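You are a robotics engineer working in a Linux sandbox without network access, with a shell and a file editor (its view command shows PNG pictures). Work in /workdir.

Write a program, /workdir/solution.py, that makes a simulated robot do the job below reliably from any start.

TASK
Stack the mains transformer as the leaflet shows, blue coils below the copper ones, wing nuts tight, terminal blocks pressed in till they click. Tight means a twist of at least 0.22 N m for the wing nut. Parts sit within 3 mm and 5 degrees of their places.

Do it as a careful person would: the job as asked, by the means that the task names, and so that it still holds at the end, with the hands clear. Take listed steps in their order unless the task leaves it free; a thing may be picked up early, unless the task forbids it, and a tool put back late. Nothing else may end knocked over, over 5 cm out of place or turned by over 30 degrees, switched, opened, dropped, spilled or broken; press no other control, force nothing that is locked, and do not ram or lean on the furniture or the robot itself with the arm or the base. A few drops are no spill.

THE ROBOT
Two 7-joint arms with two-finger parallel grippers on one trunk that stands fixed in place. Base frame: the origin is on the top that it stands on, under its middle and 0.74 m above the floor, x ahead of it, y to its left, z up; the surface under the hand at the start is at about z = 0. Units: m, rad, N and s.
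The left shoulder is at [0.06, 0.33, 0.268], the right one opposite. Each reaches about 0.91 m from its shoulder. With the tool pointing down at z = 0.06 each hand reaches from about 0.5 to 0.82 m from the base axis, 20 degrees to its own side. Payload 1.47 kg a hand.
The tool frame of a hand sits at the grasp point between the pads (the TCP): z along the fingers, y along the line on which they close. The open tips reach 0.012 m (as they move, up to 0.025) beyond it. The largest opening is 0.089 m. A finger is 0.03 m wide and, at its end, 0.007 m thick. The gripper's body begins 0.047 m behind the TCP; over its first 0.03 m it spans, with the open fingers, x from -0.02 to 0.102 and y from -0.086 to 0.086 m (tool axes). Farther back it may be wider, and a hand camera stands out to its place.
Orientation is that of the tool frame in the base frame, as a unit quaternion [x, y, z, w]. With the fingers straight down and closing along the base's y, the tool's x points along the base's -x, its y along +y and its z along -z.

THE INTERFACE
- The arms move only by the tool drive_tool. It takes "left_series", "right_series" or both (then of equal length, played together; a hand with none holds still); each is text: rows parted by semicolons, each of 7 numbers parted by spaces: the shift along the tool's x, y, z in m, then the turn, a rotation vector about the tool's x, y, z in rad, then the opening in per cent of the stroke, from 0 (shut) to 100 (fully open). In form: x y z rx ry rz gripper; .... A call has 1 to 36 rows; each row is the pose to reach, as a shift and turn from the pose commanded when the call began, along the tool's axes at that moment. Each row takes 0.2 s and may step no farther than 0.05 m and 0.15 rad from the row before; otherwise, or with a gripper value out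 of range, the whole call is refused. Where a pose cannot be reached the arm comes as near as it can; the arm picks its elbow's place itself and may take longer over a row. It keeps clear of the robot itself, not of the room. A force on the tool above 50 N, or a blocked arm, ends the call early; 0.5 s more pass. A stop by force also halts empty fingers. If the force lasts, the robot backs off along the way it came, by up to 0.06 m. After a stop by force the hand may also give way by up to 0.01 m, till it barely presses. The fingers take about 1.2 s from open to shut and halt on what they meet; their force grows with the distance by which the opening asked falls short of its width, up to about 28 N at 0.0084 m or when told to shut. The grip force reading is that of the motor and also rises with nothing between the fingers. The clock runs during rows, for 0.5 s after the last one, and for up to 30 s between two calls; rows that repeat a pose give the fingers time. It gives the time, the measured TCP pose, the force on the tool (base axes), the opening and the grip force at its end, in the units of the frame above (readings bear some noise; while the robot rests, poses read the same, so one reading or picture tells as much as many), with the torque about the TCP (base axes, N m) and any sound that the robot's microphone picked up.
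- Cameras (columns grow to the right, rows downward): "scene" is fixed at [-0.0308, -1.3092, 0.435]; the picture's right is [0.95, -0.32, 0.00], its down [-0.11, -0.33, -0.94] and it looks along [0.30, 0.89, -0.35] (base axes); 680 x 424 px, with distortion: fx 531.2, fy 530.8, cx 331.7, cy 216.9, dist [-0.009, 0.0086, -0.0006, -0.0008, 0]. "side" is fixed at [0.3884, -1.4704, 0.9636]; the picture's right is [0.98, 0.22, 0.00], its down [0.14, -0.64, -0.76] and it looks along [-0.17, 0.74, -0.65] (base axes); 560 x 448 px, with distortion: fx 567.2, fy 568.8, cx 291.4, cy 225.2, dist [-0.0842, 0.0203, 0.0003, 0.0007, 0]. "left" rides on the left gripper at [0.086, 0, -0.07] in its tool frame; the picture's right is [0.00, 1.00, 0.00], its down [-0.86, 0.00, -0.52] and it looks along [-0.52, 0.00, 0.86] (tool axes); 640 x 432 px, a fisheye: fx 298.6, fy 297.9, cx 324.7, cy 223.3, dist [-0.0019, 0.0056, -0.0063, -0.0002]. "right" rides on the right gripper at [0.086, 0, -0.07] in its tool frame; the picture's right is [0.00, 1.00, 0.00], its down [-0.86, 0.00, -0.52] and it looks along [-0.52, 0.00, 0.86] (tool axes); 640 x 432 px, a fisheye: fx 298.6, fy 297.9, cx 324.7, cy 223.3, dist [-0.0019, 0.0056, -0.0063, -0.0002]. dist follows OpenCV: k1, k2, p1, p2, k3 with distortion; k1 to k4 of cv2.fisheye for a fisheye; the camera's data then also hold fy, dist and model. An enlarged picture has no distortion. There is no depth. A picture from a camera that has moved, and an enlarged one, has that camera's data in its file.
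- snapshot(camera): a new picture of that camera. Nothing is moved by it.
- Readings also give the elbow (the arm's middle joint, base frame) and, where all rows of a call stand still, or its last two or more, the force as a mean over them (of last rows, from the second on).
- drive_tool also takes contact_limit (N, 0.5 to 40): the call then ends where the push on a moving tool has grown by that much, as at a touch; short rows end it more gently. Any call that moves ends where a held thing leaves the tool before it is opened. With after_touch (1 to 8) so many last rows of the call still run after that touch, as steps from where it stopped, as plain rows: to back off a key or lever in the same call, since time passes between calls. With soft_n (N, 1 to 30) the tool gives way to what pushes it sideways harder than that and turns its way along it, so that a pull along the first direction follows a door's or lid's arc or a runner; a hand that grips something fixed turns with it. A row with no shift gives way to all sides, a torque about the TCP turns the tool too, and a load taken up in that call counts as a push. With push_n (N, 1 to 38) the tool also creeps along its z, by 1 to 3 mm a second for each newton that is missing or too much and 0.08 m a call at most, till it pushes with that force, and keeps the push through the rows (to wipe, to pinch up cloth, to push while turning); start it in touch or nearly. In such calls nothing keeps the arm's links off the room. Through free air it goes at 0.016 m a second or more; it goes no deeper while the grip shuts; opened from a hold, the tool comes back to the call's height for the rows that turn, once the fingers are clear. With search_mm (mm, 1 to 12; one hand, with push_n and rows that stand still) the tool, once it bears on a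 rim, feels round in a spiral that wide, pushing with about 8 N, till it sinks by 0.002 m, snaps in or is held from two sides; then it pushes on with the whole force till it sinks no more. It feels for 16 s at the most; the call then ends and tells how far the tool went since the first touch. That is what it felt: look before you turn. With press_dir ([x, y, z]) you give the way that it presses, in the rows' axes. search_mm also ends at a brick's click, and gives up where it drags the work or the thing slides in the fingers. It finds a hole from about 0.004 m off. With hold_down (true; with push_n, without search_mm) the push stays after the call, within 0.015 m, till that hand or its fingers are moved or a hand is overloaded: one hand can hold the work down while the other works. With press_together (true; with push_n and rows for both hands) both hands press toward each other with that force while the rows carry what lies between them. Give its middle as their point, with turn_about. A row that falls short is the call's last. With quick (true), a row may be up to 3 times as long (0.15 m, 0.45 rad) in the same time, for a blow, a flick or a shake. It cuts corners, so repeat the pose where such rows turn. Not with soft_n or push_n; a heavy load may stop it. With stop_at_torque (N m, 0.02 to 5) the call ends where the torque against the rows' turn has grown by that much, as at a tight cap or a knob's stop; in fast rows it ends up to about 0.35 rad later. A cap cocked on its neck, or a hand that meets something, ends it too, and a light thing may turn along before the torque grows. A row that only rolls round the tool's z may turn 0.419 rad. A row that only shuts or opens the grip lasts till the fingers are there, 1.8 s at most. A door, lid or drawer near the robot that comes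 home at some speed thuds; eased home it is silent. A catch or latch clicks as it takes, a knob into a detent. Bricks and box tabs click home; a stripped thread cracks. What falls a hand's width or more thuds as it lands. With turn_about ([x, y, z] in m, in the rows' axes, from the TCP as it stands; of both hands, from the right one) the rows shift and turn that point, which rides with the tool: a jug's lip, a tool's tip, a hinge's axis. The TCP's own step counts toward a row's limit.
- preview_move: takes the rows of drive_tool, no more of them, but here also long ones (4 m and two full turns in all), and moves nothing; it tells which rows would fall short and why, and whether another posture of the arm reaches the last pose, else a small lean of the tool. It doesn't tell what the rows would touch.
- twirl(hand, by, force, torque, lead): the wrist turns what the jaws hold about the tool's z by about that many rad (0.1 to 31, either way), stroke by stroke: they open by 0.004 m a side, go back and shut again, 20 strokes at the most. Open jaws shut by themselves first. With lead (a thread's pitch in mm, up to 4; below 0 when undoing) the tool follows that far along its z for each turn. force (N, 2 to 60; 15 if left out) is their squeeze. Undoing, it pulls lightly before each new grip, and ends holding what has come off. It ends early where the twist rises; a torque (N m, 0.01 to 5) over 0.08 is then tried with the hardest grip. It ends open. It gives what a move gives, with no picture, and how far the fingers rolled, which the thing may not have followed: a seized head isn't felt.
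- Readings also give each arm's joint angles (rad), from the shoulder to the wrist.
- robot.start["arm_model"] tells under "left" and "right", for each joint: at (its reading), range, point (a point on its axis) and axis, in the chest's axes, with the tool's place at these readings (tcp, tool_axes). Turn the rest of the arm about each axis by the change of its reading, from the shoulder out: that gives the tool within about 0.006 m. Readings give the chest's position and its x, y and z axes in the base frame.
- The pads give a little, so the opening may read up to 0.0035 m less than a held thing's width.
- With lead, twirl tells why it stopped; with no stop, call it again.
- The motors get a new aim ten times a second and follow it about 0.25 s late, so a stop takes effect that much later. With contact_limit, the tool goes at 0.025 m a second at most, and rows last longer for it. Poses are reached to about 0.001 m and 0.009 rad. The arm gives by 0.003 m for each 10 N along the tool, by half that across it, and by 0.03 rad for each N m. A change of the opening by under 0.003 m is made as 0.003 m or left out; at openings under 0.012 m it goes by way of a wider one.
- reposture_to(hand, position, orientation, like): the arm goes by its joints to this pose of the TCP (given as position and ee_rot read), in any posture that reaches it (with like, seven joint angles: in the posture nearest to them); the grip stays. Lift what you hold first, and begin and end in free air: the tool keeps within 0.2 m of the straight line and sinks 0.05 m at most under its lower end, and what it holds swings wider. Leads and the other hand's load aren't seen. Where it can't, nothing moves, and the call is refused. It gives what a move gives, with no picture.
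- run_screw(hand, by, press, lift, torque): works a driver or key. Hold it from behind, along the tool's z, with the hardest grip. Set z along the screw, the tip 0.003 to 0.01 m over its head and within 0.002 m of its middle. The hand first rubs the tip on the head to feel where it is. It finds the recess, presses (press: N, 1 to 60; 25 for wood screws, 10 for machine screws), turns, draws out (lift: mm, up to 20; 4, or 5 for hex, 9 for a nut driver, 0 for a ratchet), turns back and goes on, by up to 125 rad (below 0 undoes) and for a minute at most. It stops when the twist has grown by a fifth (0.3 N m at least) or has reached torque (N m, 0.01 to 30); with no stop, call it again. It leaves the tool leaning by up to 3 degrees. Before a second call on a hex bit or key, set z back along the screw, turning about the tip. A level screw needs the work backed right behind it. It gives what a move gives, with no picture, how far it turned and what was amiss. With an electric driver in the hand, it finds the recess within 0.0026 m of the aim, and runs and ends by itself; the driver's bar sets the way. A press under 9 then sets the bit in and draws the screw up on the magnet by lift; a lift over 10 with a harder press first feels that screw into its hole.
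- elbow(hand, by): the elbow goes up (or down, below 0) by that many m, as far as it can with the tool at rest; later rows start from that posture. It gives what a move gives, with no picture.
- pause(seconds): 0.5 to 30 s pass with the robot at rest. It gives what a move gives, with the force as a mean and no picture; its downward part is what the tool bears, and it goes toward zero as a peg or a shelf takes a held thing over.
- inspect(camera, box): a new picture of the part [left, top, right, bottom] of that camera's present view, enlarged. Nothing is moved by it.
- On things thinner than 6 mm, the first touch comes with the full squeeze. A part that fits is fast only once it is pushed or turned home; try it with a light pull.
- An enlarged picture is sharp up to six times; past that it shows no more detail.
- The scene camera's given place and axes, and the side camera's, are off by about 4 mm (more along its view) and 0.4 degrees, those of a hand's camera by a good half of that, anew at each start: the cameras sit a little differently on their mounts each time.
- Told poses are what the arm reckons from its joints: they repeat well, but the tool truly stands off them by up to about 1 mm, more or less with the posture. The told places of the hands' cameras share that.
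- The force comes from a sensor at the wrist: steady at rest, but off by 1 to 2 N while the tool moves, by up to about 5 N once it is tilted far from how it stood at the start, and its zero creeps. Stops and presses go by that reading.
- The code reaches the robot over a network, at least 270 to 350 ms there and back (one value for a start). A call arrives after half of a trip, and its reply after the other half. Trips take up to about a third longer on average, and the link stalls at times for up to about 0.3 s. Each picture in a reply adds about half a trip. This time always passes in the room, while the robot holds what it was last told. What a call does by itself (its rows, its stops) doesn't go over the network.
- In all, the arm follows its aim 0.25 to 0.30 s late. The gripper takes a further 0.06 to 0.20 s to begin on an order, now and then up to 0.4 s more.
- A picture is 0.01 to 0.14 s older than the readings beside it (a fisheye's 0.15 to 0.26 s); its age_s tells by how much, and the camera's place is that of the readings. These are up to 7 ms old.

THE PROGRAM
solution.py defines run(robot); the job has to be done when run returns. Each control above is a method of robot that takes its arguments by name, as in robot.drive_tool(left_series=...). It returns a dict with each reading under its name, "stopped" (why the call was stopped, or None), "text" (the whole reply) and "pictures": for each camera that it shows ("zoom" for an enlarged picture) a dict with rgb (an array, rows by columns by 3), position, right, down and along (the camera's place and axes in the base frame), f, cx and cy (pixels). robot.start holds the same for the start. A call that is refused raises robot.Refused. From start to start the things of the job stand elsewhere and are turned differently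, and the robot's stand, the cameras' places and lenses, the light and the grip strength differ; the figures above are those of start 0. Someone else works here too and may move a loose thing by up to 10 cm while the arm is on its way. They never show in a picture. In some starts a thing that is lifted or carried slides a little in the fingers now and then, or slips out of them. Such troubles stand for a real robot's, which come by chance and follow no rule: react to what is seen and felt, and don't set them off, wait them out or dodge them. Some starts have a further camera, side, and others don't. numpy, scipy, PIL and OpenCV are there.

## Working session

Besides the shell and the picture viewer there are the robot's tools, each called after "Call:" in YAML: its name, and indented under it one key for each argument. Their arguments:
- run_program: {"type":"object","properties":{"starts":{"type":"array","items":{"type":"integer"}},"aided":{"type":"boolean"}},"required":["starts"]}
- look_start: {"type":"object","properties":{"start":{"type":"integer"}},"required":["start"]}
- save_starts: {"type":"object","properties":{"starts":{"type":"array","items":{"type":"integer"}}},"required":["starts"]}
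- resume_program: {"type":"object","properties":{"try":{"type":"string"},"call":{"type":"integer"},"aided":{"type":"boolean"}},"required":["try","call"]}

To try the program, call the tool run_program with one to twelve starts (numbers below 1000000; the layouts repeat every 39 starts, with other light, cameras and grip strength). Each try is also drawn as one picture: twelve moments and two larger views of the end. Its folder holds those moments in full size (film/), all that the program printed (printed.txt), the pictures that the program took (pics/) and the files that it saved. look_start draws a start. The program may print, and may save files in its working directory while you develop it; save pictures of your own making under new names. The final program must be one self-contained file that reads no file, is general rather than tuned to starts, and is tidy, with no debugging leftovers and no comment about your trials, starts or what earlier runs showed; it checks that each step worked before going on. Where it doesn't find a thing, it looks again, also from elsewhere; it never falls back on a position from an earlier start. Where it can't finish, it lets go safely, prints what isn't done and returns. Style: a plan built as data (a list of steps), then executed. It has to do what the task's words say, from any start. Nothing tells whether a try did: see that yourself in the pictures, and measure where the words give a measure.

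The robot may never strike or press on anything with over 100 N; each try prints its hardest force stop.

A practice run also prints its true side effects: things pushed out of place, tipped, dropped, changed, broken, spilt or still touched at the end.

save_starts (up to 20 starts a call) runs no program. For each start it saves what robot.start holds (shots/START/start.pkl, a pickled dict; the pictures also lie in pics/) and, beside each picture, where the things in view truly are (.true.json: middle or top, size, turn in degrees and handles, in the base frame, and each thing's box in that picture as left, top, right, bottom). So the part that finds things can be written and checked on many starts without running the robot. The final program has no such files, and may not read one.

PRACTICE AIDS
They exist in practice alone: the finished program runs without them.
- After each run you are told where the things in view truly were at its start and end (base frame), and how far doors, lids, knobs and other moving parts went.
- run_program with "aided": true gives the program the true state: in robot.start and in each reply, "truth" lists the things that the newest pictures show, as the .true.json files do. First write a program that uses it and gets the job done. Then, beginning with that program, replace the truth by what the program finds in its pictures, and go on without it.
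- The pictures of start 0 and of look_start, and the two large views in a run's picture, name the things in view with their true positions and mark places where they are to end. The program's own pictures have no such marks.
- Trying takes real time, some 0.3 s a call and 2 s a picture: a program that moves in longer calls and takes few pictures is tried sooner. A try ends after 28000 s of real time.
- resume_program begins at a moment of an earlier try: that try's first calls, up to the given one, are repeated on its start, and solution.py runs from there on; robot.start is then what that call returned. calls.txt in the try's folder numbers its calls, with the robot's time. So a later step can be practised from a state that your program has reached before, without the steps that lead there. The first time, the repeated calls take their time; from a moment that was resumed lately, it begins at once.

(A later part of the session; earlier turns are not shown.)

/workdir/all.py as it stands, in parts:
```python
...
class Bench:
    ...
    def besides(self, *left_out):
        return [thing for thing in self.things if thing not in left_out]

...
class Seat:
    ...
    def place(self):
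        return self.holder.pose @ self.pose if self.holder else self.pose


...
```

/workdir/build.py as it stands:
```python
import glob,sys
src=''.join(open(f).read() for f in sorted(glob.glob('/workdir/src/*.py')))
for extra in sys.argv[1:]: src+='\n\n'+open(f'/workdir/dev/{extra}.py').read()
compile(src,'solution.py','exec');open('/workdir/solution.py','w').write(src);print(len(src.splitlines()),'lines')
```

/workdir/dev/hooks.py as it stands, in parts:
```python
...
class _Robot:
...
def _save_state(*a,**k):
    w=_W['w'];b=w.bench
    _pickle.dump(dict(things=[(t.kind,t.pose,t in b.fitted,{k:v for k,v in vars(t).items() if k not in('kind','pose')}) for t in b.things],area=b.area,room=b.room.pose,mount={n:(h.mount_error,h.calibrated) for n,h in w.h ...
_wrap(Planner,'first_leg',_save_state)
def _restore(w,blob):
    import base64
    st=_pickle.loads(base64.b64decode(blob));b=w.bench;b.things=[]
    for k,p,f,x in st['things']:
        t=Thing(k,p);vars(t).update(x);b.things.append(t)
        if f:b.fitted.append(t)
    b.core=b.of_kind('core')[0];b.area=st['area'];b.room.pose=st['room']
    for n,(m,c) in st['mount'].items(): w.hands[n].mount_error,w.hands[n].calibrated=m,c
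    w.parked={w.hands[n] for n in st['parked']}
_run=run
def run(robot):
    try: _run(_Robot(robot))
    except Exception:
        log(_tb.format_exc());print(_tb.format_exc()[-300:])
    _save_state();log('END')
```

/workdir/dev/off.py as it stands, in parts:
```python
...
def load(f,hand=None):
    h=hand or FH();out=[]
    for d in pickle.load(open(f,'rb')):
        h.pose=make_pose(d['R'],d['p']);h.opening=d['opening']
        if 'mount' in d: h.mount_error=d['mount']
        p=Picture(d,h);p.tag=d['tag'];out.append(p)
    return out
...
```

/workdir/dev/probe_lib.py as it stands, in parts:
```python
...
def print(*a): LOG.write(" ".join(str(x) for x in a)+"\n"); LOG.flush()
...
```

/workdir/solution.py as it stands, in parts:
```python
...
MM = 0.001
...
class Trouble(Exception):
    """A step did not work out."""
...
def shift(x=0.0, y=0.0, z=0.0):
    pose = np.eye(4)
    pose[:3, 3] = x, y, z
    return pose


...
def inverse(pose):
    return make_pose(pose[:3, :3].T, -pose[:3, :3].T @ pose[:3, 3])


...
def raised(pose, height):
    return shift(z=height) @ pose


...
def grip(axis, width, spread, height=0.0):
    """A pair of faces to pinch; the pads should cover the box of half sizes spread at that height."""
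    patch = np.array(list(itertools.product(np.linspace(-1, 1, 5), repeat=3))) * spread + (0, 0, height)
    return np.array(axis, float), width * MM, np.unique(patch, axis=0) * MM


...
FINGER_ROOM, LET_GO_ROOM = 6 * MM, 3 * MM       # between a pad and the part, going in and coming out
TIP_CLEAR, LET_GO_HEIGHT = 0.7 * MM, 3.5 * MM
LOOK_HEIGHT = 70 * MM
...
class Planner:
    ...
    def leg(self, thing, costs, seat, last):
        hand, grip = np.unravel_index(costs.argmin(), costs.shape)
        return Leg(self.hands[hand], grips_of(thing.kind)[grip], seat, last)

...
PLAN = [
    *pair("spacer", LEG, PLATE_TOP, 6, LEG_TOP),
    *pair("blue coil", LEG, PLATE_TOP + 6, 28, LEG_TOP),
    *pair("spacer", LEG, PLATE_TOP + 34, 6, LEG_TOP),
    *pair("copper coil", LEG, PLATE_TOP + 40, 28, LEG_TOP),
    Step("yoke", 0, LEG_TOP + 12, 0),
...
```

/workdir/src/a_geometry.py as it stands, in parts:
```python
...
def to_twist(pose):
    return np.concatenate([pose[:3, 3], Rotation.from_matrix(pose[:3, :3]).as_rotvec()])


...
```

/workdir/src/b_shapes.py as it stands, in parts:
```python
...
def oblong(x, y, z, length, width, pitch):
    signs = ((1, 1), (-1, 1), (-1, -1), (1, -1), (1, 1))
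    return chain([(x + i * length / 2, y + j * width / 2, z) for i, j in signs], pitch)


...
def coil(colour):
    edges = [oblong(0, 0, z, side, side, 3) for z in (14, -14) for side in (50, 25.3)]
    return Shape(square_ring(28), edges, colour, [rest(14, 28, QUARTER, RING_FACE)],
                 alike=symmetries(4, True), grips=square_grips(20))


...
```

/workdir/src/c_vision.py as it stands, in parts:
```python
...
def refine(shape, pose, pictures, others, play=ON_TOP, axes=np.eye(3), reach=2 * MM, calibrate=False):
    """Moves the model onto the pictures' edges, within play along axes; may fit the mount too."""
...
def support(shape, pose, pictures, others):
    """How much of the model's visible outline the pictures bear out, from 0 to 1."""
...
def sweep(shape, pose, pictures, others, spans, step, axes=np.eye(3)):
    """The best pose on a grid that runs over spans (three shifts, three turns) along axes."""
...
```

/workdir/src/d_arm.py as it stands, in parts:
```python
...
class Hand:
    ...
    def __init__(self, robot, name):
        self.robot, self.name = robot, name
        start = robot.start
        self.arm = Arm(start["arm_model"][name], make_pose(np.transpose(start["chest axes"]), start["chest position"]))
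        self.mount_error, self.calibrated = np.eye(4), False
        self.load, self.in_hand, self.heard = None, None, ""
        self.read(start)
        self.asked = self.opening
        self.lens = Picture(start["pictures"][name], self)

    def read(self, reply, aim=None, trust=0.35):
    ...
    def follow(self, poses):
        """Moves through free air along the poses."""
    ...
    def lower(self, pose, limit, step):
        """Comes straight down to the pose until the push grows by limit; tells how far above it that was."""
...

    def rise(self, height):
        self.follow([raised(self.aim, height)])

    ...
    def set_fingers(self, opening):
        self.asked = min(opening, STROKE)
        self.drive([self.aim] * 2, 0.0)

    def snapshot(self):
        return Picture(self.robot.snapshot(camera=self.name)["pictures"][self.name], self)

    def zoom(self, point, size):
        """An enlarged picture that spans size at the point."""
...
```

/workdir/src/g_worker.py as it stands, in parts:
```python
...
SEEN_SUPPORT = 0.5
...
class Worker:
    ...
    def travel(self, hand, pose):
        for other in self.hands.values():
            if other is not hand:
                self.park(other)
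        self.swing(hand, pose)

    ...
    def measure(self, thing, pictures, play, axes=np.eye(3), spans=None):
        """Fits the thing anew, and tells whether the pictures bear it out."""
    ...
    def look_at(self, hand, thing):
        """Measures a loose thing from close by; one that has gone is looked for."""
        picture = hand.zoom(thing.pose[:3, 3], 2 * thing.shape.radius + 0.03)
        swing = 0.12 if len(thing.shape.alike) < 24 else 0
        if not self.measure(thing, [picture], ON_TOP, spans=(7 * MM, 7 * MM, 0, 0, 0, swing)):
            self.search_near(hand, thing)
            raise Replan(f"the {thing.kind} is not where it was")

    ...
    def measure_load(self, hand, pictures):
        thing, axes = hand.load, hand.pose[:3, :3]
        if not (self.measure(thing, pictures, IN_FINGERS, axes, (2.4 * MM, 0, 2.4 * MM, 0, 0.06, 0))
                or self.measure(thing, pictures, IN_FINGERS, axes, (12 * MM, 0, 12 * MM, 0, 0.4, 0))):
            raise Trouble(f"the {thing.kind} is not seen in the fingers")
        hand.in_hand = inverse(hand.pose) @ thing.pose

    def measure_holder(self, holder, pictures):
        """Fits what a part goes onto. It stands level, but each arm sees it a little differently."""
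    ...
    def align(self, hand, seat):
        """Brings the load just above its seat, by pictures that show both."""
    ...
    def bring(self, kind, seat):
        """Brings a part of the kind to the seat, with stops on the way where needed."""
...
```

```bash
cd /workdir && cat src/g_worker.py; tail -n 30 runs/012_start1/log.txt | cut -c1-420
```

```text
# ---------------------------------------------------------------- working with the hands

SEEN_SUPPORT = 0.5
IN_FINGERS = np.array([2 * MM, 0.4 * MM, 1.5 * MM, 0.012, 0.08, 0.012])
STANDING = np.array([1.5 * MM, 1.5 * MM, 0.7 * MM, 0.003, 0.003, 0.02])
# Hand, place of the TCP and heading for pictures of the bench; the second round looks from elsewhere.
SURVEYS = [[("left", 0.33, 0.17, 0), ("left", 0.36, 0.4, 0), ("right", 0.33, -0.8, 0), ("right", 0.33, -0.55, 0),
            ("right", 0.36, -0.3, 0), ("right", 0.33, -0.05, 0)],
           [("right", x, y, heading) for x, heading in ((0.22, -QUARTER), (0.45, QUARTER))
            for y in (-0.75, -0.52, -0.15, 0.02)]
           + [("left", x, y, heading) for x, heading in ((0.22, -QUARTER), (0.45, QUARTER)) for y in (0.15, 0.5)]]


class Worker:
    def __init__(self, robot):
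        self.robot, self.bench = robot, Bench()
        self.hands = {name: Hand(robot, name) for name in ("right", "left")}
        self.planner = Planner(self.bench, list(self.hands.values()))
        self.parked = set()

    # ---- getting about

    def travel(self, hand, pose):
        for other in self.hands.values():
            if other is not hand:
                self.park(other)
        self.swing(hand, pose)

    def swing(self, hand, pose):
        self.parked.discard(hand)
        path = self.planner.path(hand, pose)
        if path is None:
            self.straighten(hand)
            path = self.planner.path(hand, pose)
        if path is None:
            self.planner.failed.append((hand, pose))
            raise Trouble(f"the {hand.name} arm finds no way there")
        hand.follow(path)

    def straighten(self, hand):
        """Rises, and puts the arm back in its plain posture."""
        place = polar(hand.pose, hand.arm.base)
        high = from_polar((np.clip(place[0], 0.3, 0.42), place[1], 0.4, np.clip(place[3], -2.5, 2.5), 0), hand.arm.base)
        hand.follow(self.planner.path(hand, high) or [raised(hand.aim, max(0.3 - hand.pose[2, 3], 0))])
        plain = from_polar((*polar(high, hand.arm.base)[:3], 0, 0), hand.arm.base)
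        with contextlib.suppress(self.robot.Refused):
            hand.read(self.robot.reposture_to(
                hand=hand.name, position=plain[:3, 3].tolist(), like=hand.arm.solve(plain[None])[0][0].tolist(),
                orientation=Rotation.from_matrix(plain[:3, :3]).as_quat().tolist()))

    def park(self, hand):
        if hand not in self.parked:
            self.swing(hand, from_polar((0.34, math.copysign(1.2, hand.arm.base[1]), 0.36, 0, 0), hand.arm.base))
            self.parked.add(hand)

    # ---- looking

    def survey(self, stations):
        pictures = []
        for name, x, y, heading in stations:
            if self.bench.area[1] - 0.15 < y < self.bench.area[3] + 0.15:
                with contextlib.suppress(Trouble):
                    self.travel(self.hands[name], tool_pose((x, y, 0.38), heading, 0.26))
                    pictures.append(self.hands[name].snapshot())
        return pictures

    def find_everything(self):
        bench, pictures = self.bench, []
        for stations in SURVEYS:
            pictures += self.survey(stations)
            if bench.of_kind("core") or bench.find_core(pictures):
                bench.find_kit(pictures)
                if all(len(bench.of_kind(kind)) == count for kind, count, _ in KIT):
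                    break
        if not bench.of_kind("core"):
            raise Trouble("the core is not to be seen")

    def calibrate(self, hand):
        """Fits the camera's mount to views of one thing from several sides."""
        if hand.calibrated:
            return
        hand.calibrated = True
        things = [thing for thing in self.bench.things if thing.kind in ("core", "bar", "spacer", "blue coil",
                                                                         "copper coil", "yoke")]
        thing = min(things, key=lambda t: abs(polar(t.pose, hand.arm.base)[0] - 0.42) - 2 * t.shape.radius)
        bearing, middle = polar(thing.pose, hand.arm.base)[1], thing.pose[:3, 3]
        pictures = []
        for twist, lean, height in ((-2.0, 0, 0.2), (-0.7, 0.45, 0.2), (0.6, 0, 0.33), (1.9, -0.15, 0.2)):
            with contextlib.suppress(Trouble):
                self.travel(hand, tool_pose((*middle[:2], height), bearing - twist, lean))
                pictures.append(hand.zoom(middle + (0, 0, 0.03), 2.2 * thing.shape.radius))
        if len(pictures) > 2:
            others = self.bench.besides(thing)
            pose = sweep(thing.shape, thing.pose, pictures, others, (6 * MM, 6 * MM, 0, 0, 0, 0.04), 2 * MM)
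            pose = refine(thing.shape, pose, pictures, others, reach=4 * MM, calibrate=True)
            if support(thing.shape, pose, pictures, others) > SEEN_SUPPORT:
                thing.pose = pose
            else:
                hand.mount_error, hand.calibrated = np.eye(4), False

    def measure(self, thing, pictures, play, axes=np.eye(3), spans=None):
        """Fits the thing anew, and tells whether the pictures bear it out."""
        shape, others = thing.shape, self.bench.besides(thing)
        pose = thing.pose if spans is None else sweep(shape, thing.pose, pictures, others, spans, 1.2 * MM, axes)
        pose = refine(shape, pose, pictures, others, play, axes, reach=1.5 * MM)
        thing.score = support(shape, pose, pictures, others)
        if thing.score > SEEN_SUPPORT:
            thing.pose = pose
        return thing.score > SEEN_SUPPORT

    def look_at(self, hand, thing):
        """Measures a loose thing from close by; one that has gone is looked for."""
        picture = hand.zoom(thing.pose[:3, 3], 2 * thing.shape.radius + 0.03)
        swing = 0.12 if len(thing.shape.alike) < 24 else 0
        if not self.measure(thing, [picture], ON_TOP, spans=(7 * MM, 7 * MM, 0, 0, 0, swing)):
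            self.search_near(hand, thing)
            raise Replan(f"the {thing.kind} is not where it was")

    def search_near(self, hand, thing):
        self.bench.things.remove(thing)
        with contextlib.suppress(Trouble):
            self.travel(hand, tool_pose((*hand.pose[:2, 3], 0.28), polar(hand.pose, hand.arm.base)[1]))
        ways = [(lying, floor) for lying in thing.shape.rests for floor in {0.0, LAID_OUT_AT[thing.kind]}]
        self.bench.find(thing.kind, 1, [hand.snapshot()], overlap(self.bench.area, square_about(thing.pose, 0.14)), ways)

    def measure_load(self, hand, pictures):
        thing, axes = hand.load, hand.pose[:3, :3]
        if not (self.measure(thing, pictures, IN_FINGERS, axes, (2.4 * MM, 0, 2.4 * MM, 0, 0.06, 0))
                or self.measure(thing, pictures, IN_FINGERS, axes, (12 * MM, 0, 12 * MM, 0, 0.4, 0))):
            raise Trouble(f"the {thing.kind} is not seen in the fingers")
        hand.in_hand = inverse(hand.pose) @ thing.pose

    def measure_holder(self, holder, pictures):
        """Fits what a part goes onto. It stands level, but each arm sees it a little differently."""
        level = holder.shape.rests[0].pose[2, 3] if holder not in self.bench.fitted else holder.level
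        heading = math.atan2(holder.pose[1, 0], holder.pose[0, 0])
        holder.pose = shift(*holder.pose[:2, 3], level) @ turn(Z, heading)
        if not (self.measure(holder, pictures, STANDING, spans=(3.6 * MM, 3.6 * MM, 0, 0, 0, 0.015))
                or self.measure(holder, pictures, STANDING, spans=(15 * MM, 15 * MM, 0, 0, 0, 0.12))):
            raise Trouble(f"the {holder.kind} is not seen where it was")

    # ---- taking and putting

    def take(self, thing, leg):
        hand, width = leg.hand, leg.grip.width
        self.calibrate(hand)
        hand.asked = width + 2 * FINGER_ROOM
        planned = thing.pose @ leg.grip.tool
        self.travel(hand, raised(planned, LOOK_HEIGHT))
        self.look_at(hand, thing)
        grasp = thing.pose @ leg.grip.tool
        if gap_between(grasp, planned) > 7 * MM or angle_between(grasp, planned) > 0.12:
            raise Replan(f"the {thing.kind} lies a little differently")
        hand.follow([raised(grasp, 45 * MM)])
        short = hand.lower(raised(grasp, 4 * MM), 3, 3 * MM) + 4 * MM
        if short < 6 * MM:
            short = hand.lower(grasp, 2, 1 * MM)
        if short > 2.5 * MM:
            hand.rise(LOOK_HEIGHT - short)
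            raise Trouble(f"the fingers met something beside the {thing.kind}")
        hand.set_fingers(0)
        if abs(hand.opening - width + 1 * MM) > 2.5 * MM:
            hand.set_fingers(width + 2 * FINGER_ROOM)
            hand.rise(LOOK_HEIGHT)
            raise Trouble(f"the fingers did not close on the {thing.kind}")
        hand.load, hand.held_width, hand.in_hand = thing, width, inverse(hand.pose) @ thing.pose
        hand.in_hand = make_pose(inverse(leg.grip.tool)[:3, :3], hand.in_hand[:3, 3])
        hand.in_hand[1, 3] = inverse(leg.grip.tool)[1, 3]
        hand.rise(40 * MM)

    def align(self, hand, seat):
        """Brings the load just above its seat, by pictures that show both."""
        views = []
        for height in (LOOK_HEIGHT / 2, 5 * MM, 5 * MM, 5 * MM):
            goal = raised(seat.place, seat.rise + height) @ inverse(hand.in_hand)
            if gap_between(goal, hand.pose) > 0.02 or height > 10 * MM:
                self.travel(hand, goal)
            else:
                hand.follow([goal])
            expected = inverse(seat.place) @ hand.load.pose
            views.append(hand.zoom(hand.load.pose[:3, 3], 2 * hand.load.shape.radius + 0.03))
            self.measure_load(hand, views[-1:])
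            if seat.holder:
                if hand.load.shape.radius < 0.07:
                    views.append(hand.zoom(seat.place[:3, 3] + (0, 0, seat.rise / 2), 0.17))
                self.measure_holder(seat.holder, views[-4:])
            change = to_twist(inverse(expected) @ inverse(seat.place) @ hand.load.pose)
            if height < 10 * MM and np.linalg.norm(change * (1, 1, 1, 0.03, 0.03, 0.03)) < 1.2 * MM:
                return

    def put(self, leg):
        hand, seat, thing = leg.hand, leg.seat, leg.hand.load
        self.align(hand, seat)
        tool = seat.place @ inverse(hand.in_hand)
        if seat.rise > 12 * MM:
            if hand.lower(raised(tool, seat.rise - 6 * MM), 5, 1 * MM) > 2 * MM:
                raise Trouble(f"the {thing.kind} does not go over")
            hand.lower(raised(tool, 5 * MM), 6, 4 * MM)
        short = hand.lower(raised(tool, -1.5 * MM), 3, 1 * MM) - 1.5 * MM
        if short > LET_GO_HEIGHT + 1 * MM:
            raise Trouble(f"the {thing.kind} stops short of its seat")
        hand.load, thing.pose = None, seat.place
        hand.set_fingers(leg.grip.width + 2 * LET_GO_ROOM)
        hand.rise(seat.rise + LOOK_HEIGHT / 2)

    def bring(self, kind, seat):
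        """Brings a part of the kind to the seat, with stops on the way where needed."""
        thing = None
        for _ in range(8):
            if thing not in self.bench.things:
                thing = min(self.bench.loose(kind), key=lambda t: gap_between(t.pose, seat.place))
            leg = self.planner.first_leg(thing, seat)
            try:
                self.take(thing, leg)
            except Replan:
                continue
            self.put(leg)
            if leg.last:
                self.bench.fitted.append(thing)
                thing.level = seat.pose[2, 3]
                return thing, leg
        raise Trouble(f"the {kind} did not get to its place")


[170 379 185s]  > put
[172 383 186s]    . drive r 11  (417.9 -161.8 164.4 h19 l0) op 50.0 g23 F [0.2, 0.1, 0.1] Tz 0.01 q3 0.9 q7 -0.1  
[173 383 187s]   measure#25 spacer True s0.86 (417.5 -161.9 141.3 y19.1 t0.3) moved [ 0.04  0.16 -0.35] 0.3deg
[174 383 188s]   measure#26 core True s0.82 (382.0 -173.3 0.1 y19.6 t0.1) moved [-0.14  1.47  0.13] 0.1deg
[175 385 189s]    . drive r 2  (417.8 -159.7 134.3 h20 l0) op 50.0 g23 F [-0.1, 0.1, 0.1] Tz 0.0 q3 1.0 q7 -0.1  
[176 385 190s]   measure#27 spacer True s0.85 (417.0 -160.3 111.3 y19.6 t0.2) moved [-0.4  -0.53  0.16] 0.1deg
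[177 385 191s]   measure#28 core True s0.79 (382.1 -173.3 0.3 y19.6 t0.1) moved [ 0.05 -0.04  0.34] 0.1deg
[178 390 193s]    . drive r 12 {'contact_limit': 5} (418.6 -159.5 126.7 h20 l0) op 50.0 g24 F [-0.2, 0.1, -0.2] Tz 0.0 q3 1.0 q7 -0.1 stopped in row 11 (right): contact's line, as far along as the tool got 
[178 390 193s] TROUBLE in put : the spacer does not go over
[178 390 193s] Traceback (most recent call last):
  File "solution.py", line 1562, in run
    try: _run(_Robot(robot))
         ~~~~^^^^^^^^^^^^^^^
  File "solution.py", line 1478, in run
    worker.bring(step.kind, Seat(shift(step.x * MM, 0, step.z * MM), worker.bench.core, step.rise * MM))
    ~~~~~~~~~~~~^^^^^^^^^^^^^^^^^^^^^^^^^^^^^^^^^^^^^^^^^^^^^^^^^^^^^^^^^^^^^^^^^^^^^^^^^^^^^^^^^^^^^^^^
  File "solution.py", line 1519, in g
    try: r=f(*a,**k)
           ~^^^^^^^^
  File "solution.py", line 1440, in bring
    self.put(leg)
    ~~~~~~~~^^^^^
  File "solution.py", line 1519, in g
    try: r=f(*a,**k)
           ~^^^^^^^^
  File "solution.py", line 1420, in put
    raise Trouble(f"the {thing.kind} does not go over")
<run_path>.Trouble: the spacer does not go over

[178 390 193s] END
```

```bash
cd /workdir && python3 - <<'E'
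import re
p='src/g_worker.py';s=open(p).read()
old=s[s.index("    def put(self, leg):"):s.index("    def bring(self, kind, seat):")]
new='''    def enter(self, hand, seat):
        """Starts the load over or into its holder, feeling round where it bears on the rim."""
        for x, y in FEELERS:
            tool = shift(x, y) @ seat.place @ inverse(hand.in_hand)
            if x or y:
                hand.follow([raised(tool, seat.rise + 2 * MM)])
            if hand.sink(raised(tool, seat.rise - 6 * MM), 6, 1 * MM) < 2 * MM:
                return tool
        hand.rise(LOOK_HEIGHT / 2)
        raise Trouble(f"the {hand.load.kind} does not fit onto the {seat.holder.kind}")

    def put(self, leg):
        hand, seat, thing = leg.hand, leg.seat, leg.hand.load
        self.align(hand, seat)
        tool = self.enter(hand, seat) if seat.rise else seat.place @ inverse(hand.in_hand)
        if seat.rise > 12 * MM:
            hand.sink(raised(tool, 5 * MM), 7, 4 * MM)
        short = hand.lower(raised(tool, -1.5 * MM), 3, 1 * MM) - 1.5 * MM
        if short > LET_GO_HEIGHT + 1 * MM:
            raise Trouble(f"the {thing.kind} stops short of its seat")
        hand.load, thing.pose = None, seat.place
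        hand.set_fingers(leg.grip.width + 2 * LET_GO_ROOM)
        hand.rise(seat.rise + LOOK_HEIGHT / 2)

'''
s=s.replace(old,new)
s=s.replace("# Hand, place of the TCP","FEELERS = MM * np.array([(0, 0), (1, 0), (-1, 0), (0, 1), (0, -1), (1.2, 1.2), (-1.2, 1.2), (-1.2, -1.2), (1.2, -1.2)])\n# Hand, place of the TCP")
open(p,'w').write(s)
p='src/d_arm.py';s=open(p).read()
s=s.replace('''    def rise(self, height):''','''    def sink(self, pose, limit, step):
        """Lowers again after each touch, for as long as that gains ground."""
        before, short = np.inf, self.lower(pose, limit, step)
        while 1.5 * MM < short < before - 0.6 * MM:
            before, short = short, self.lower(pose, limit, step)
        return short

    def rise(self, height):''')
s=s.replace('''self.load, self.in_hand, self.heard = None, None, ""''','''self.load, self.in_hand, self.held_width, self.heard = None, None, 0.0, ""''')
open(p,'w').write(s)
p='dev/hooks.py';s=open(p).read()
s=s.replace("parked=[h.name for h in w.parked]),","parked=[h.name for h in w.parked],start={k:v for k,v in w.robot.start.items() if k in('arm_model','chest axes','chest position')},hands={n:(h.aim,h.asked) for n,h in w.hands.items()}),")
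s=s.replace("_run=run\ndef run(robot):\n    try: _run(_Robot(robot))",'''_run=run
_RESUME=None
def run(robot):
    robot=_Robot(robot)
    if _RESUME:
        import base64
        blob,step,call=_RESUME; st=_pickle.loads(base64.b64decode(blob)); _ST['calls']=call
        print('resumed with',sorted(k for k in robot.start if 'left' not in k and 'right' not in k),list(robot.start['pictures']))
        robot.start=dict(robot.start); 
        for k,v in st.get('start',{}).items(): robot.start.setdefault(k,v)
        robot.start['pictures']=dict(robot.start.get('pictures') or {})
        for n in('left','right'):
            if n not in robot.start['pictures']: robot.start['pictures'][n]=robot.snapshot(camera=n)['pictures'][n]
        Worker.find_everything=lambda w:_restore(w,blob)
        PLAN[:]=PLAN[step:]
    try: _run(robot)''')
s=s.replace("    w.parked={w.hands[n] for n in st['parked']}","    w.parked={w.hands[n] for n in st['parked']}\n    for n,(a,o) in st.get('hands',{}).items(): w.hands[n].aim,w.hands[n].asked=a,o")
open(p,'w').write(s)
open('build.py','w').write('''import glob,sys,base64,pickle
# build.py [hooks] [other dev files] [RUN:CALL]  -- RUN:CALL embeds runs/RUN/v/stateCALL.pkl for resume_program
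src=''.join(open(f).read() for f in sorted(glob.glob('/workdir/src/*.py')))
for extra in sys.argv[1:]:
    if ':' in extra:
        run,call=extra.split(':')[:2]; f=glob.glob(f'/workdir/runs/{run}*/v/state{int(call):04d}.pkl')[0]; raw=open(f,'rb').read()
        step=sum(t[2] for t in pickle.loads(raw)['things']) if extra.count(':')==1 else int(extra.split(':')[2])
        src+=f'\\n_RESUME=({base64.b64encode(raw)!r},{step},{int(call)})\\n'; print('resume',f,'at step',step)
    else: src+='\\n\\n'+open(f'/workdir/dev/{extra}.py').read()
compile(src,'solution.py','exec');open('/workdir/solution.py','w').write(src);print(len(src.splitlines()),'lines')
''')
E
ls runs/012_start1/v/state*; python3 build.py hooks 012:$(ls runs/012_start1/v/state* | tail -n 2 | head -n 1 | sed 's/.*state0*//;s/.pkl//')
```

```text
runs/012_start1/v/state0022.pkl
runs/012_start1/v/state0054.pkl
runs/012_start1/v/state0089.pkl
runs/012_start1/v/state0116.pkl
runs/012_start1/v/state0132.pkl
runs/012_start1/v/state0155.pkl
runs/012_start1/v/state0178.pkl
resume /workdir/runs/012_start1/v/state0155.pkl at step 4
1598 lines
```

Call:
resume_program:
  try: "012_start1"
  call: 155
  aided: true

```text
start 1: the program ran to its end; ended at 656 s after 168 calls; force stops 0; side effects: tx bar is still touched; picture: runs/013_start1/film.png
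truly, at the start (base frame, m): transformer core middle [0.382, -0.173, 0.075], turned -160.0 degrees; iron yoke middle [0.438, 0.223, 0.012], turned -134.0 degrees; clamp bar middle [0.215, -0.109, 0.016], turned -106.0 degrees; fibre spacer middle [0.371, 0.069, 0.02], turned -116.0 degrees; primary coil middle [0.208, 0.094, 0.014], turned 59.0 degrees; fibre spacer middle [0.333, -0.006, 0.02], turned -116.0 degrees; secondary coil middle [0.561, -0.399, 0.014], turned 38.0 degrees; stud sleeve middle [0.375, -0.37, 0.057], turned -92.0 degrees; steel washer middle [0.245, -0.365, 0.02], turned -92.0 degrees; fibre spacer middle [0.446, 0.032, 0.02], turned -116.0 degrees; primary coil middle [0.229, 0.246, 0.014], turned -28.0 degrees; fibre spacer middle [0.409, -0.043, 0.02], turned -116.0 degrees; secondary coil middle [0.147, -0.559, 0.014], turned 138.0 degrees; stud sleeve middle [0.37, -0.49, 0.057], turned -92.0 degrees; steel washer middle [0.24, -0.485, 0.02], turned -92.0 degrees; wing nut middle [0.161, -0.481, 0.008], turned -95.0 degrees
truly, at the end (base frame, m): transformer core middle [0.382, -0.173, 0.075], turned -160.0 degrees; iron yoke middle [0.382, -0.173, 0.116], turned -160.0 degrees; clamp bar middle [0.382, -0.173, 0.189], turned 19.0 degrees; fibre spacer middle [0.346, -0.186, 0.071], turned -160.0 degrees; primary coil middle [0.417, -0.161, 0.054], turned 20.0 degrees; fibre spacer middle [0.346, -0.186, 0.037], turned 110.0 degrees; secondary coil middle [0.417, -0.16, 0.088], turned 110.0 degrees; stud sleeve middle [0.458, -0.146, 0.081], turned -50.0 degrees; steel washer middle [0.245, -0.365, 0.02], turned -92.0 degrees; fibre spacer middle [0.418, -0.161, 0.071], turned -160.0 degrees; primary coil middle [0.346, -0.186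, 0.054], turned -70.0 degrees; fibre spacer middle [0.418, -0.16, 0.037], turned -160.0 degrees; secondary coil middle [0.345, -0.186, 0.088], turned -161.0 degrees; stud sleeve middle [0.306, -0.201, 0.081], turned -47.0 degrees; steel washer middle [0.24, -0.485, 0.02], turned -92.0 degrees; wing nut middle [0.161, -0.481, 0.008], turned -95.0 degrees
resumed with ['arm_model', 'chest axes', 'chest position', 'clock', 'pictures', 'stopped', 'text', 'truth'] []
lution.py", line 1417, in align
    self.measure_holder(seat.holder, views[-4:])
    ~~~~~~~~~~~~~~~~~~~^^^^^^^^^^^^^^^^^^^^^^^^^
  File "solution.py", line 1371, in measure_holder
    raise Trouble(f"the {holder.kind} is not seen where it was")
<run_path>.Trouble: the core is not seen where it was
```

```bash
cd /workdir && grep -E "LEG|measure|TROUBLE|contact's" runs/013_start1/log.txt | cut -c1-190 | tail -n 42; cat dev/vm.py
```

```text
[219 455 153s]   measure#15 core True s0.75 (382.0 -173.2 0.4 y19.6 t0.0) moved [0.92 0.41 0.37] 0.1deg
[222 465 156s]    . drive r 8 {'contact_limit': 3} (417.3 -160.2 101.6 h19 l-0) op 50.0 g23 F [-0.3, -0.6, 0.7] Tz 0.0 q3 1.3 q7 -0.0 stopped in row 8 (right): contact's line, as far along a
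[224 468 158s] LEG copper coil (147.7 -559.5 14.0 y47.9 t0.0) right w50 (147.7 -559.5 27.6 h-42 l0) -> (346.2 -185.9 102.0 h20 l0) last cost 1.6 0.1s
[227 475 160s]   measure#16 copper coil True s0.97 (147.2 -559.0 14.0 y47.8 t0.0) moved [-0.48  0.57 -0.01] 0.0deg
[235 492 166s]   measure#17 copper coil True s0.85 (344.2 -187.3 149.6 y109.4 t1.2) moved [-2.6  -0.85 -1.39] 1.1deg
[236 492 167s]   measure#18 core True s0.83 (382.0 -173.5 0.1 y19.4 t0.1) moved [-0.04 -0.25  0.07] 0.2deg
[238 494 168s]   measure#19 copper coil True s0.95 (348.6 -185.9 124.3 y109.4 t1.2) moved [2.54 0.67 1.79] 1.2deg
[239 494 170s]   measure#20 core True s0.78 (382.0 -173.7 -0.0 y19.3 t0.0) moved [ 0.05 -0.18 -0.  ] 0.2deg
[241 497 171s]   measure#21 copper coil True s0.95 (346.5 -185.8 122.0 y109.5 t0.1) moved [-0.02  0.   -0.25] 0.1deg
[242 497 172s]   measure#22 core True s0.72 (381.4 -174.0 -0.0 y19.2 t0.1) moved [-0.64 -0.34 -0.01] 0.1deg
[245 507 176s]    . drive r 8 {'contact_limit': 3} (345.9 -186.0 101.9 h19 l-0) op 50.0 g24 F [0.3, 0.0, -0.1] Tz 0.01 q3 1.0 q7 -0.3 stopped in row 8 (right): contact's line, as far along a
[247 510 178s] LEG yoke (442.8 225.7 12.0 y45.9 t0.0) right w24 (442.8 225.7 30.7 h46 l0) -> (381.2 -173.9 133.7 h19 l0) last cost 0.1 0.3s
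[250 514 179s]   measure#23 yoke True s0.68 (438.1 223.3 12.0 y45.8 t0.0) moved [-4.75 -2.45 -0.01] 0.1deg
[258 529 184s]   measure#24 yoke True s0.73 (381.1 -173.4 151.5 y19.0 t1.0) moved [0.7  0.34 0.94] 1.0deg
[259 529 185s]   measure#25 core True s0.82 (382.1 -173.3 0.1 y19.6 t0.1) moved [0.69 0.72 0.08] 0.4deg
[261 532 187s]   measure#26 yoke True s0.87 (381.6 -173.4 119.5 y19.4 t1.1) moved [-0.69 -0.44 -0.77] 1.2deg
[262 532 188s]   measure#27 core True s0.85 (382.2 -173.3 0.1 y19.6 t0.2) moved [ 0.12 -0.02  0.14] 0.2deg
[264 535 189s]   measure#28 yoke True s0.84 (382.0 -173.0 119.9 y19.4 t0.1) moved [ 0.32 -0.04 -0.02] 0.0deg
[265 535 190s]   measure#29 core True s0.86 (382.3 -173.3 0.1 y19.6 t0.2) moved [0.11 0.01 0.11] 0.2deg
[266 539 192s]    . drive r 8 {'contact_limit': 3} (382.5 -173.3 134.4 h20 l1) op 24.0 g24 F [0.5, 0.0, -2.9] Tz 0.0 q3 1.0 q7 -0.3 stopped in row 8 (right): contact's line, as far along as 
[268 541 196s] LEG sleeve (376.1 -372.2 57.0 y0.0 t0.0) right w15 (376.1 -372.2 115.3 h-15 l-0) -> (458.0 -146.1 138.7 h20 l0) last cost 0.5 2.8s
[271 548 198s]   measure#30 sleeve True s0.93 (375.6 -370.1 57.0 y0.0 t0.0) moved [-0.41  2.11 -0.  ] 0.0deg
[279 562 203s]   measure#31 sleeve True s0.66 (457.0 -146.7 230.5 y34.6 t0.2) moved [-1.44 -0.79 -1.49] 0.2deg
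[280 562 204s]   measure#32 core True s0.85 (382.4 -173.7 0.4 y19.6 t0.2) moved [ 0.11 -0.38  0.36] 0.2deg
[282 565 205s]   measure#33 sleeve True s0.62 (457.8 -146.2 202.1 y34.6 t0.5) moved [-0.57  0.24 -0.66] 0.3deg
[283 565 206s]   measure#34 core True s0.81 (382.4 -173.5 0.3 y19.7 t0.2) moved [-0.05  0.22  0.31] 0.2deg
[284 570 209s]    . drive r 12 {'contact_limit': 6} (460.9 -145.5 254.9 h20 l0) op 14.5 g24 F [-0.3, 0.2, 0.4] Tz 0.0 q3 1.1 q7 -0.1 stopped in row 12 (right): contact's line, as far along a
[289 583 222s] LEG sleeve (370.9 -491.7 57.0 y0.0 t0.0) right w15 (370.9 -491.7 115.3 h-30 l-0) -> (305.7 -200.8 138.3 h20 l0) last cost 0.6 1.1s
[292 589 224s]   measure#35 sleeve True s0.92 (371.0 -489.9 57.0 y0.0 t0.0) moved [ 0.06  1.82 -0.  ] 0.0deg
[300 604 229s]   measure#36 sleeve True s0.75 (306.3 -201.4 229.9 y49.5 t0.2) moved [-0.6  -0.24 -1.6 ] 0.2deg
[301 604 230s]   measure#37 core True s0.86 (381.9 -174.1 -0.1 y19.6 t0.1) moved [-0.48 -0.66 -0.06] 0.1deg
[303 606 232s]   measure#38 sleeve True s0.71 (304.7 -201.5 201.8 y49.3 t0.1) moved [-0.58 -0.26 -0.2 ] 0.1deg
[304 606 234s]   measure#39 core True s0.87 (381.8 -174.2 -0.0 y19.6 t0.1) moved [-0.06 -0.04 -0.02] 0.1deg
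[307 620 246s]    . drive r 8 {'contact_limit': 3} (306.0 -200.1 139.9 h20 l-0) op 14.0 g24 F [-0.9, 0.1, 0.6] Tz -0.01 q3 0.9 q7 -0.4 stopped in row 8 (right): contact's line, as far along 
[309 623 248s] LEG bar (214.5 -109.8 16.0 y74.1 t0.0) left w30 (214.5 -109.8 39.0 h-106 l0) -> (381.9 -173.8 153.9 h20 l-0) last cost 0.2 0.2s
[315 640 253s]   measure#40 bar True s0.96 (215.8 -109.8 16.0 y74.1 t0.0) moved [ 1.33  0.08 -0.  ] 0.0deg
[323 656 260s]   measure#41 bar True s0.85 (382.5 -173.4 188.9 y-160.9 t0.3) moved [ 0.79 -0.1  -0.03] 0.3deg
[323 656 260s]   measure#42 core False s0.00 (381.8 -174.2 0.0 y19.6 t0.0) moved [0. 0. 0.] 0.0deg
[323 656 261s]   measure#43 core False s0.00 (381.8 -174.2 0.0 y19.6 t0.0) moved [0. 0. 0.] 0.0deg
[323 656 261s] TROUBLE in align : the core is not seen where it was
    self.measure_holder(seat.holder, views[-4:])
  File "solution.py", line 1371, in measure_holder
from off import *
def loadm(run,n):
    d=pickle.load(open(glob.glob(f'/workdir/runs/{int(run):03d}_*/v/{int(n):03d}.pkl')[0] if str(run).isdigit() else f'/workdir/runs/{run}/v/{int(n):03d}.pkl','rb'))
    pics=[]
    for p in d['pics']:
        h=FH();h.pose=p['tool'];h.opening=p['opening'];h.mount_error=p['mount']
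        pics.append(Picture(dict(p,rgb=cv2.imdecode(p['jpg'],1)),h))
    return d,pics,[Thing(*o) for o in d['others']]
if __name__=='__main__':
    ims=[]
    for n in sys.argv[2:]:
        d,pics,oth=loadm(sys.argv[1],n)
        ims+=[draw(p,[Thing(d['kind'],d['after'])],oth) for p in pics]
    mont(ims,'/workdir/pics/m1.png',min(3,len(ims)),.8 if len(ims)>2 else 1)
```

```bash
cd /workdir/dev && python3 vm.py 13 41 42 17 31 33 24
```

```text
(no output)
```

View /workdir/pics/m1.png

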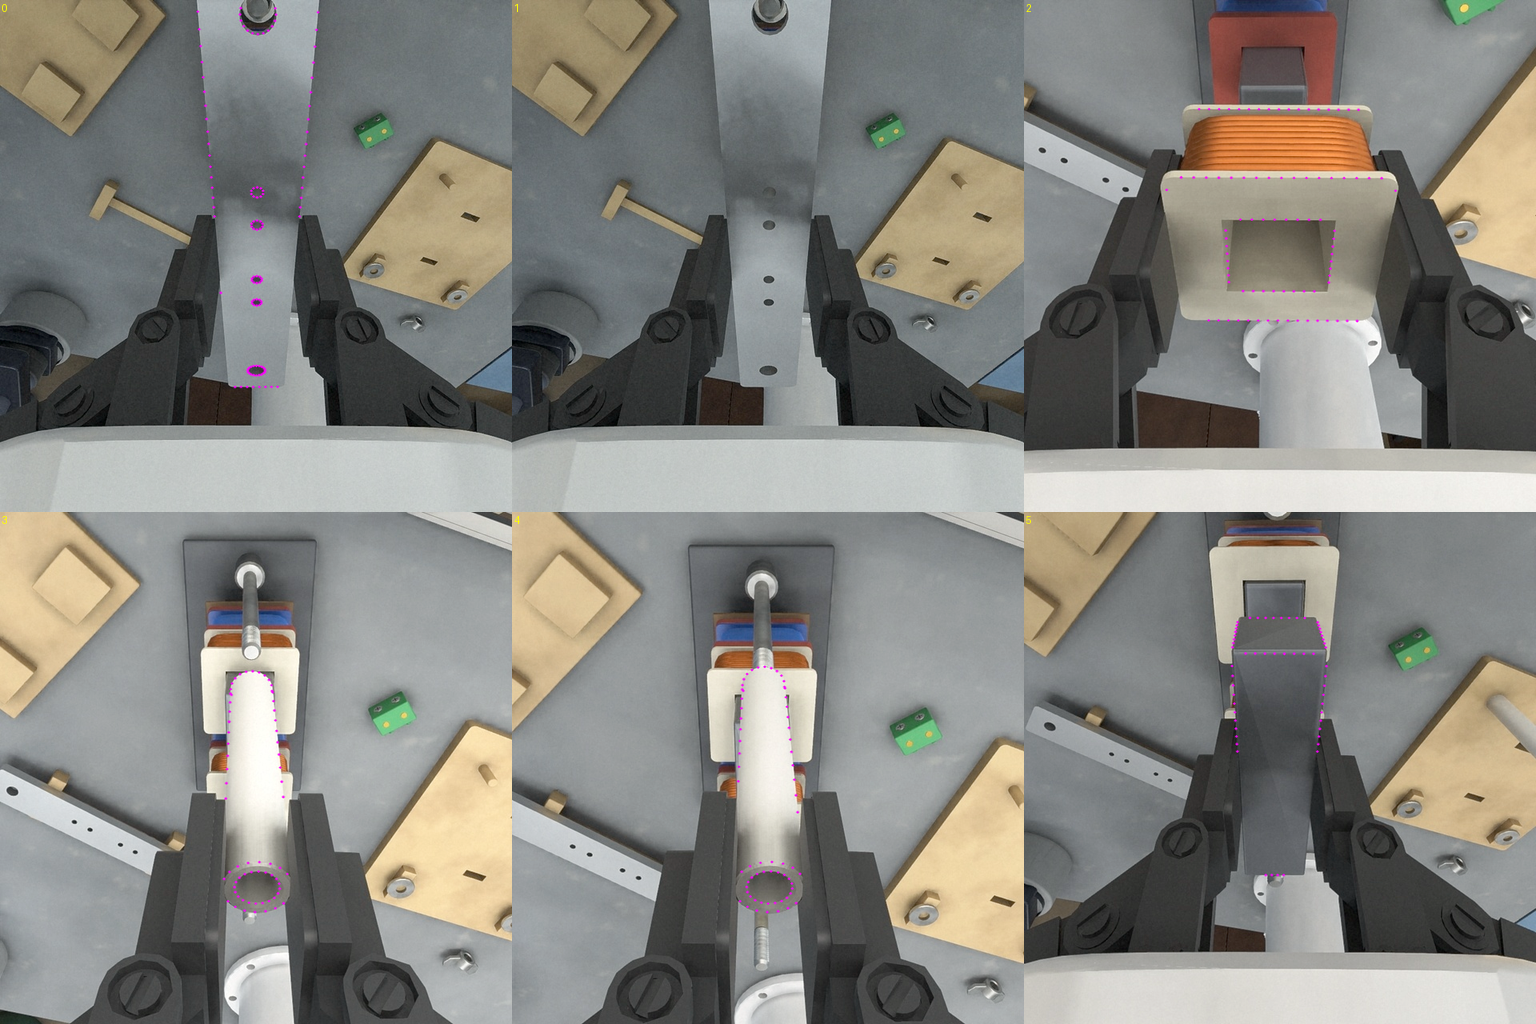

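```bash
cd /workdir && python3 - <<'E'
p='src/g_worker.py';s=open(p).read()
old=s[s.index("    def align(self, hand, seat):"):s.index("    def enter(self, hand, seat):")]
new='''    def align(self, hand, seat):
        """Brings the load just above its seat. What it goes onto is first seen from both sides."""
        holder, views = seat.holder, []
        for side in (1, -1) if holder else ():
            aside = shift(*(side * SIDE_STEP * holder.pose[:3, 1]))
            self.travel(hand, aside @ raised(seat.place, seat.rise + LOOK_HEIGHT / 2) @ inverse(hand.in_hand))
            self.measure_load(hand)
            views.append(hand.zoom(seat.place[:3, 3] + (0, 0, seat.rise / 2), 0.18))
        if holder:
            self.measure_holder(holder, views)
        for height in (LOOK_HEIGHT / 2,) * (not holder) + (5 * MM,) * 3:
            self.travel(hand, raised(seat.place, seat.rise + height) @ inverse(hand.in_hand))
            expected = inverse(seat.place) @ hand.load.pose
            self.measure_load(hand)
            if holder:
                self.measure_holder(holder, [*views, hand.zoom(seat.place[:3, 3] + (0, 0, seat.rise / 2), 0.18)])
            change = to_twist(inverse(expected) @ inverse(seat.place) @ hand.load.pose)
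            if height < 10 * MM and np.linalg.norm(change * (1, 1, 1, 0.03, 0.03, 0.03)) < 1.2 * MM:
                return

'''
s=s.replace(old,new)
old=s[s.index("    def measure(self"):s.index("    def look_at(")]
new='''    def measure(self, thing, pictures, play, axes=np.eye(3), spans=None):
        """Fits the thing anew, and tells whether the pictures bear it out."""
        shape, others = thing.shape, self.bench.besides(thing)
        starts = [thing.pose, sweep(shape, thing.pose, pictures, others, spans, 1.2 * MM, axes)]
        poses = [refine(shape, start, pictures, others, play, axes, reach=1.5 * MM) for start in starts]
        scores = [support(shape, pose, pictures, others) for pose in poses]
        best = int(scores[1] > scores[0] + 0.02)
        thing.score = scores[best]
        if thing.score > SEEN_SUPPORT:
            thing.pose = poses[best]
        return thing.score > SEEN_SUPPORT

'''
s=s.replace(old,new)
s=s.replace('''    def measure_load(self, hand, pictures):
        thing, axes = hand.load, hand.pose[:3, :3]
''','''    def measure_load(self, hand):
        thing, axes = hand.load, hand.pose[:3, :3]
        pictures = [hand.zoom(thing.pose[:3, 3], 2 * thing.shape.radius + 0.02)]
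''')
s=s.replace('''        self.parked.discard(hand)
        path =''','''        self.parked.discard(hand)
        if np.linalg.norm(to_twist(inverse(hand.pose) @ pose) * (1, 1, 1, 0.1, 0.1, 0.1)) < 12 * MM:
            return hand.follow([pose])
        path =''')
s=s.replace("SEEN_SUPPORT = 0.5\n","SEEN_SUPPORT = 0.5\nSIDE_STEP = 45 * MM\n")
open(p,'w').write(s)
p='src/b_shapes.py';s=open(p).read()
s=s.replace('''for z in (14, -14) for side in (50, 25.3)]
''','''for z in (14, -14) for side in (50, 25.3)]
    edges += [oblong(0, 0, z, 50, 50, 6) for z in (12, -12)]
''')
open(p,'w').write(s)
E
python3 build.py hooks 013:309
```

```text
resume /workdir/runs/013_start1/v/state0309.pkl at step 11
1605 lines
```

Call:
resume_program:
  try: "013_start1"
  call: 309
  aided: true

```text
start 1: the program ran to its end; ended at 701 s after 40 calls; force stops 0; side effects: none; picture: runs/014_start1/film.png
truly, at the start (base frame, m): transformer core middle [0.382, -0.173, 0.075], turned -160.0 degrees; iron yoke middle [0.438, 0.223, 0.012], turned -134.0 degrees; clamp bar middle [0.215, -0.109, 0.016], turned -106.0 degrees; fibre spacer middle [0.371, 0.069, 0.02], turned -116.0 degrees; primary coil middle [0.208, 0.094, 0.014], turned 59.0 degrees; fibre spacer middle [0.333, -0.006, 0.02], turned -116.0 degrees; secondary coil middle [0.561, -0.399, 0.014], turned 38.0 degrees; stud sleeve middle [0.375, -0.37, 0.057], turned -92.0 degrees; steel washer middle [0.245, -0.365, 0.02], turned -92.0 degrees; fibre spacer middle [0.446, 0.032, 0.02], turned -116.0 degrees; primary coil middle [0.229, 0.246, 0.014], turned -28.0 degrees; fibre spacer middle [0.409, -0.043, 0.02], turned -116.0 degrees; secondary coil middle [0.147, -0.559, 0.014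], turned 138.0 degrees; stud sleeve middle [0.37, -0.49, 0.057], turned -92.0 degrees; steel washer middle [0.24, -0.485, 0.02], turned -92.0 degrees; wing nut middle [0.161, -0.481, 0.008], turned -95.0 degrees
truly, at the end (base frame, m): transformer core middle [0.382, -0.173, 0.075], turned -160.0 degrees; iron yoke middle [0.382, -0.173, 0.116], turned -160.0 degrees; clamp bar middle [0.382, -0.173, 0.132], turned 19.0 degrees; fibre spacer middle [0.346, -0.186, 0.071], turned -160.0 degrees; primary coil middle [0.417, -0.161, 0.054], turned 20.0 degrees; fibre spacer middle [0.346, -0.186, 0.037], turned 110.0 degrees; secondary coil middle [0.417, -0.16, 0.088], turned 110.0 degrees; stud sleeve middle [0.458, -0.146, 0.081], turned -50.0 degrees; steel washer middle [0.237, -0.36, 0.02], turned -91.0 degrees; fibre spacer middle [0.418, -0.161, 0.071], turned -160.0 degrees; primary coil middle [0.346, -0.186, 0.054], turned -70.0 degrees; fibre spacer middle [0.418, -0.16, 0.037], turned -160.0 degrees; secondary coil middle [0.345, -0.186, 0.088], turned -161.0 degrees; stud sleeve middle [0.306, -0.201, 0.081], turned -47.0 degrees; steel washer middle [0.24, -0.485, 0.02], turned -92.0 degrees; wing nut middle [0.161, -0.481, 0.008], turned -95.0 degrees
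resumed with ['arm_model', 'chest axes', 'chest position', 'clock', 'pictures', 'stopped', 'text', 'truth'] []
   self.take(thing, leg)
    ~~~~~~~~~^^^^^^^^^^^^
  File "solution.py", line 1543, in g
    try: r=f(*a,**k)
           ~^^^^^^^^
  File "solution.py", line 1403, in take
    raise Trouble(f"the fingers did not close on the {thing.kind}")
<run_path>.Trouble: the fingers did not close on the washer
```

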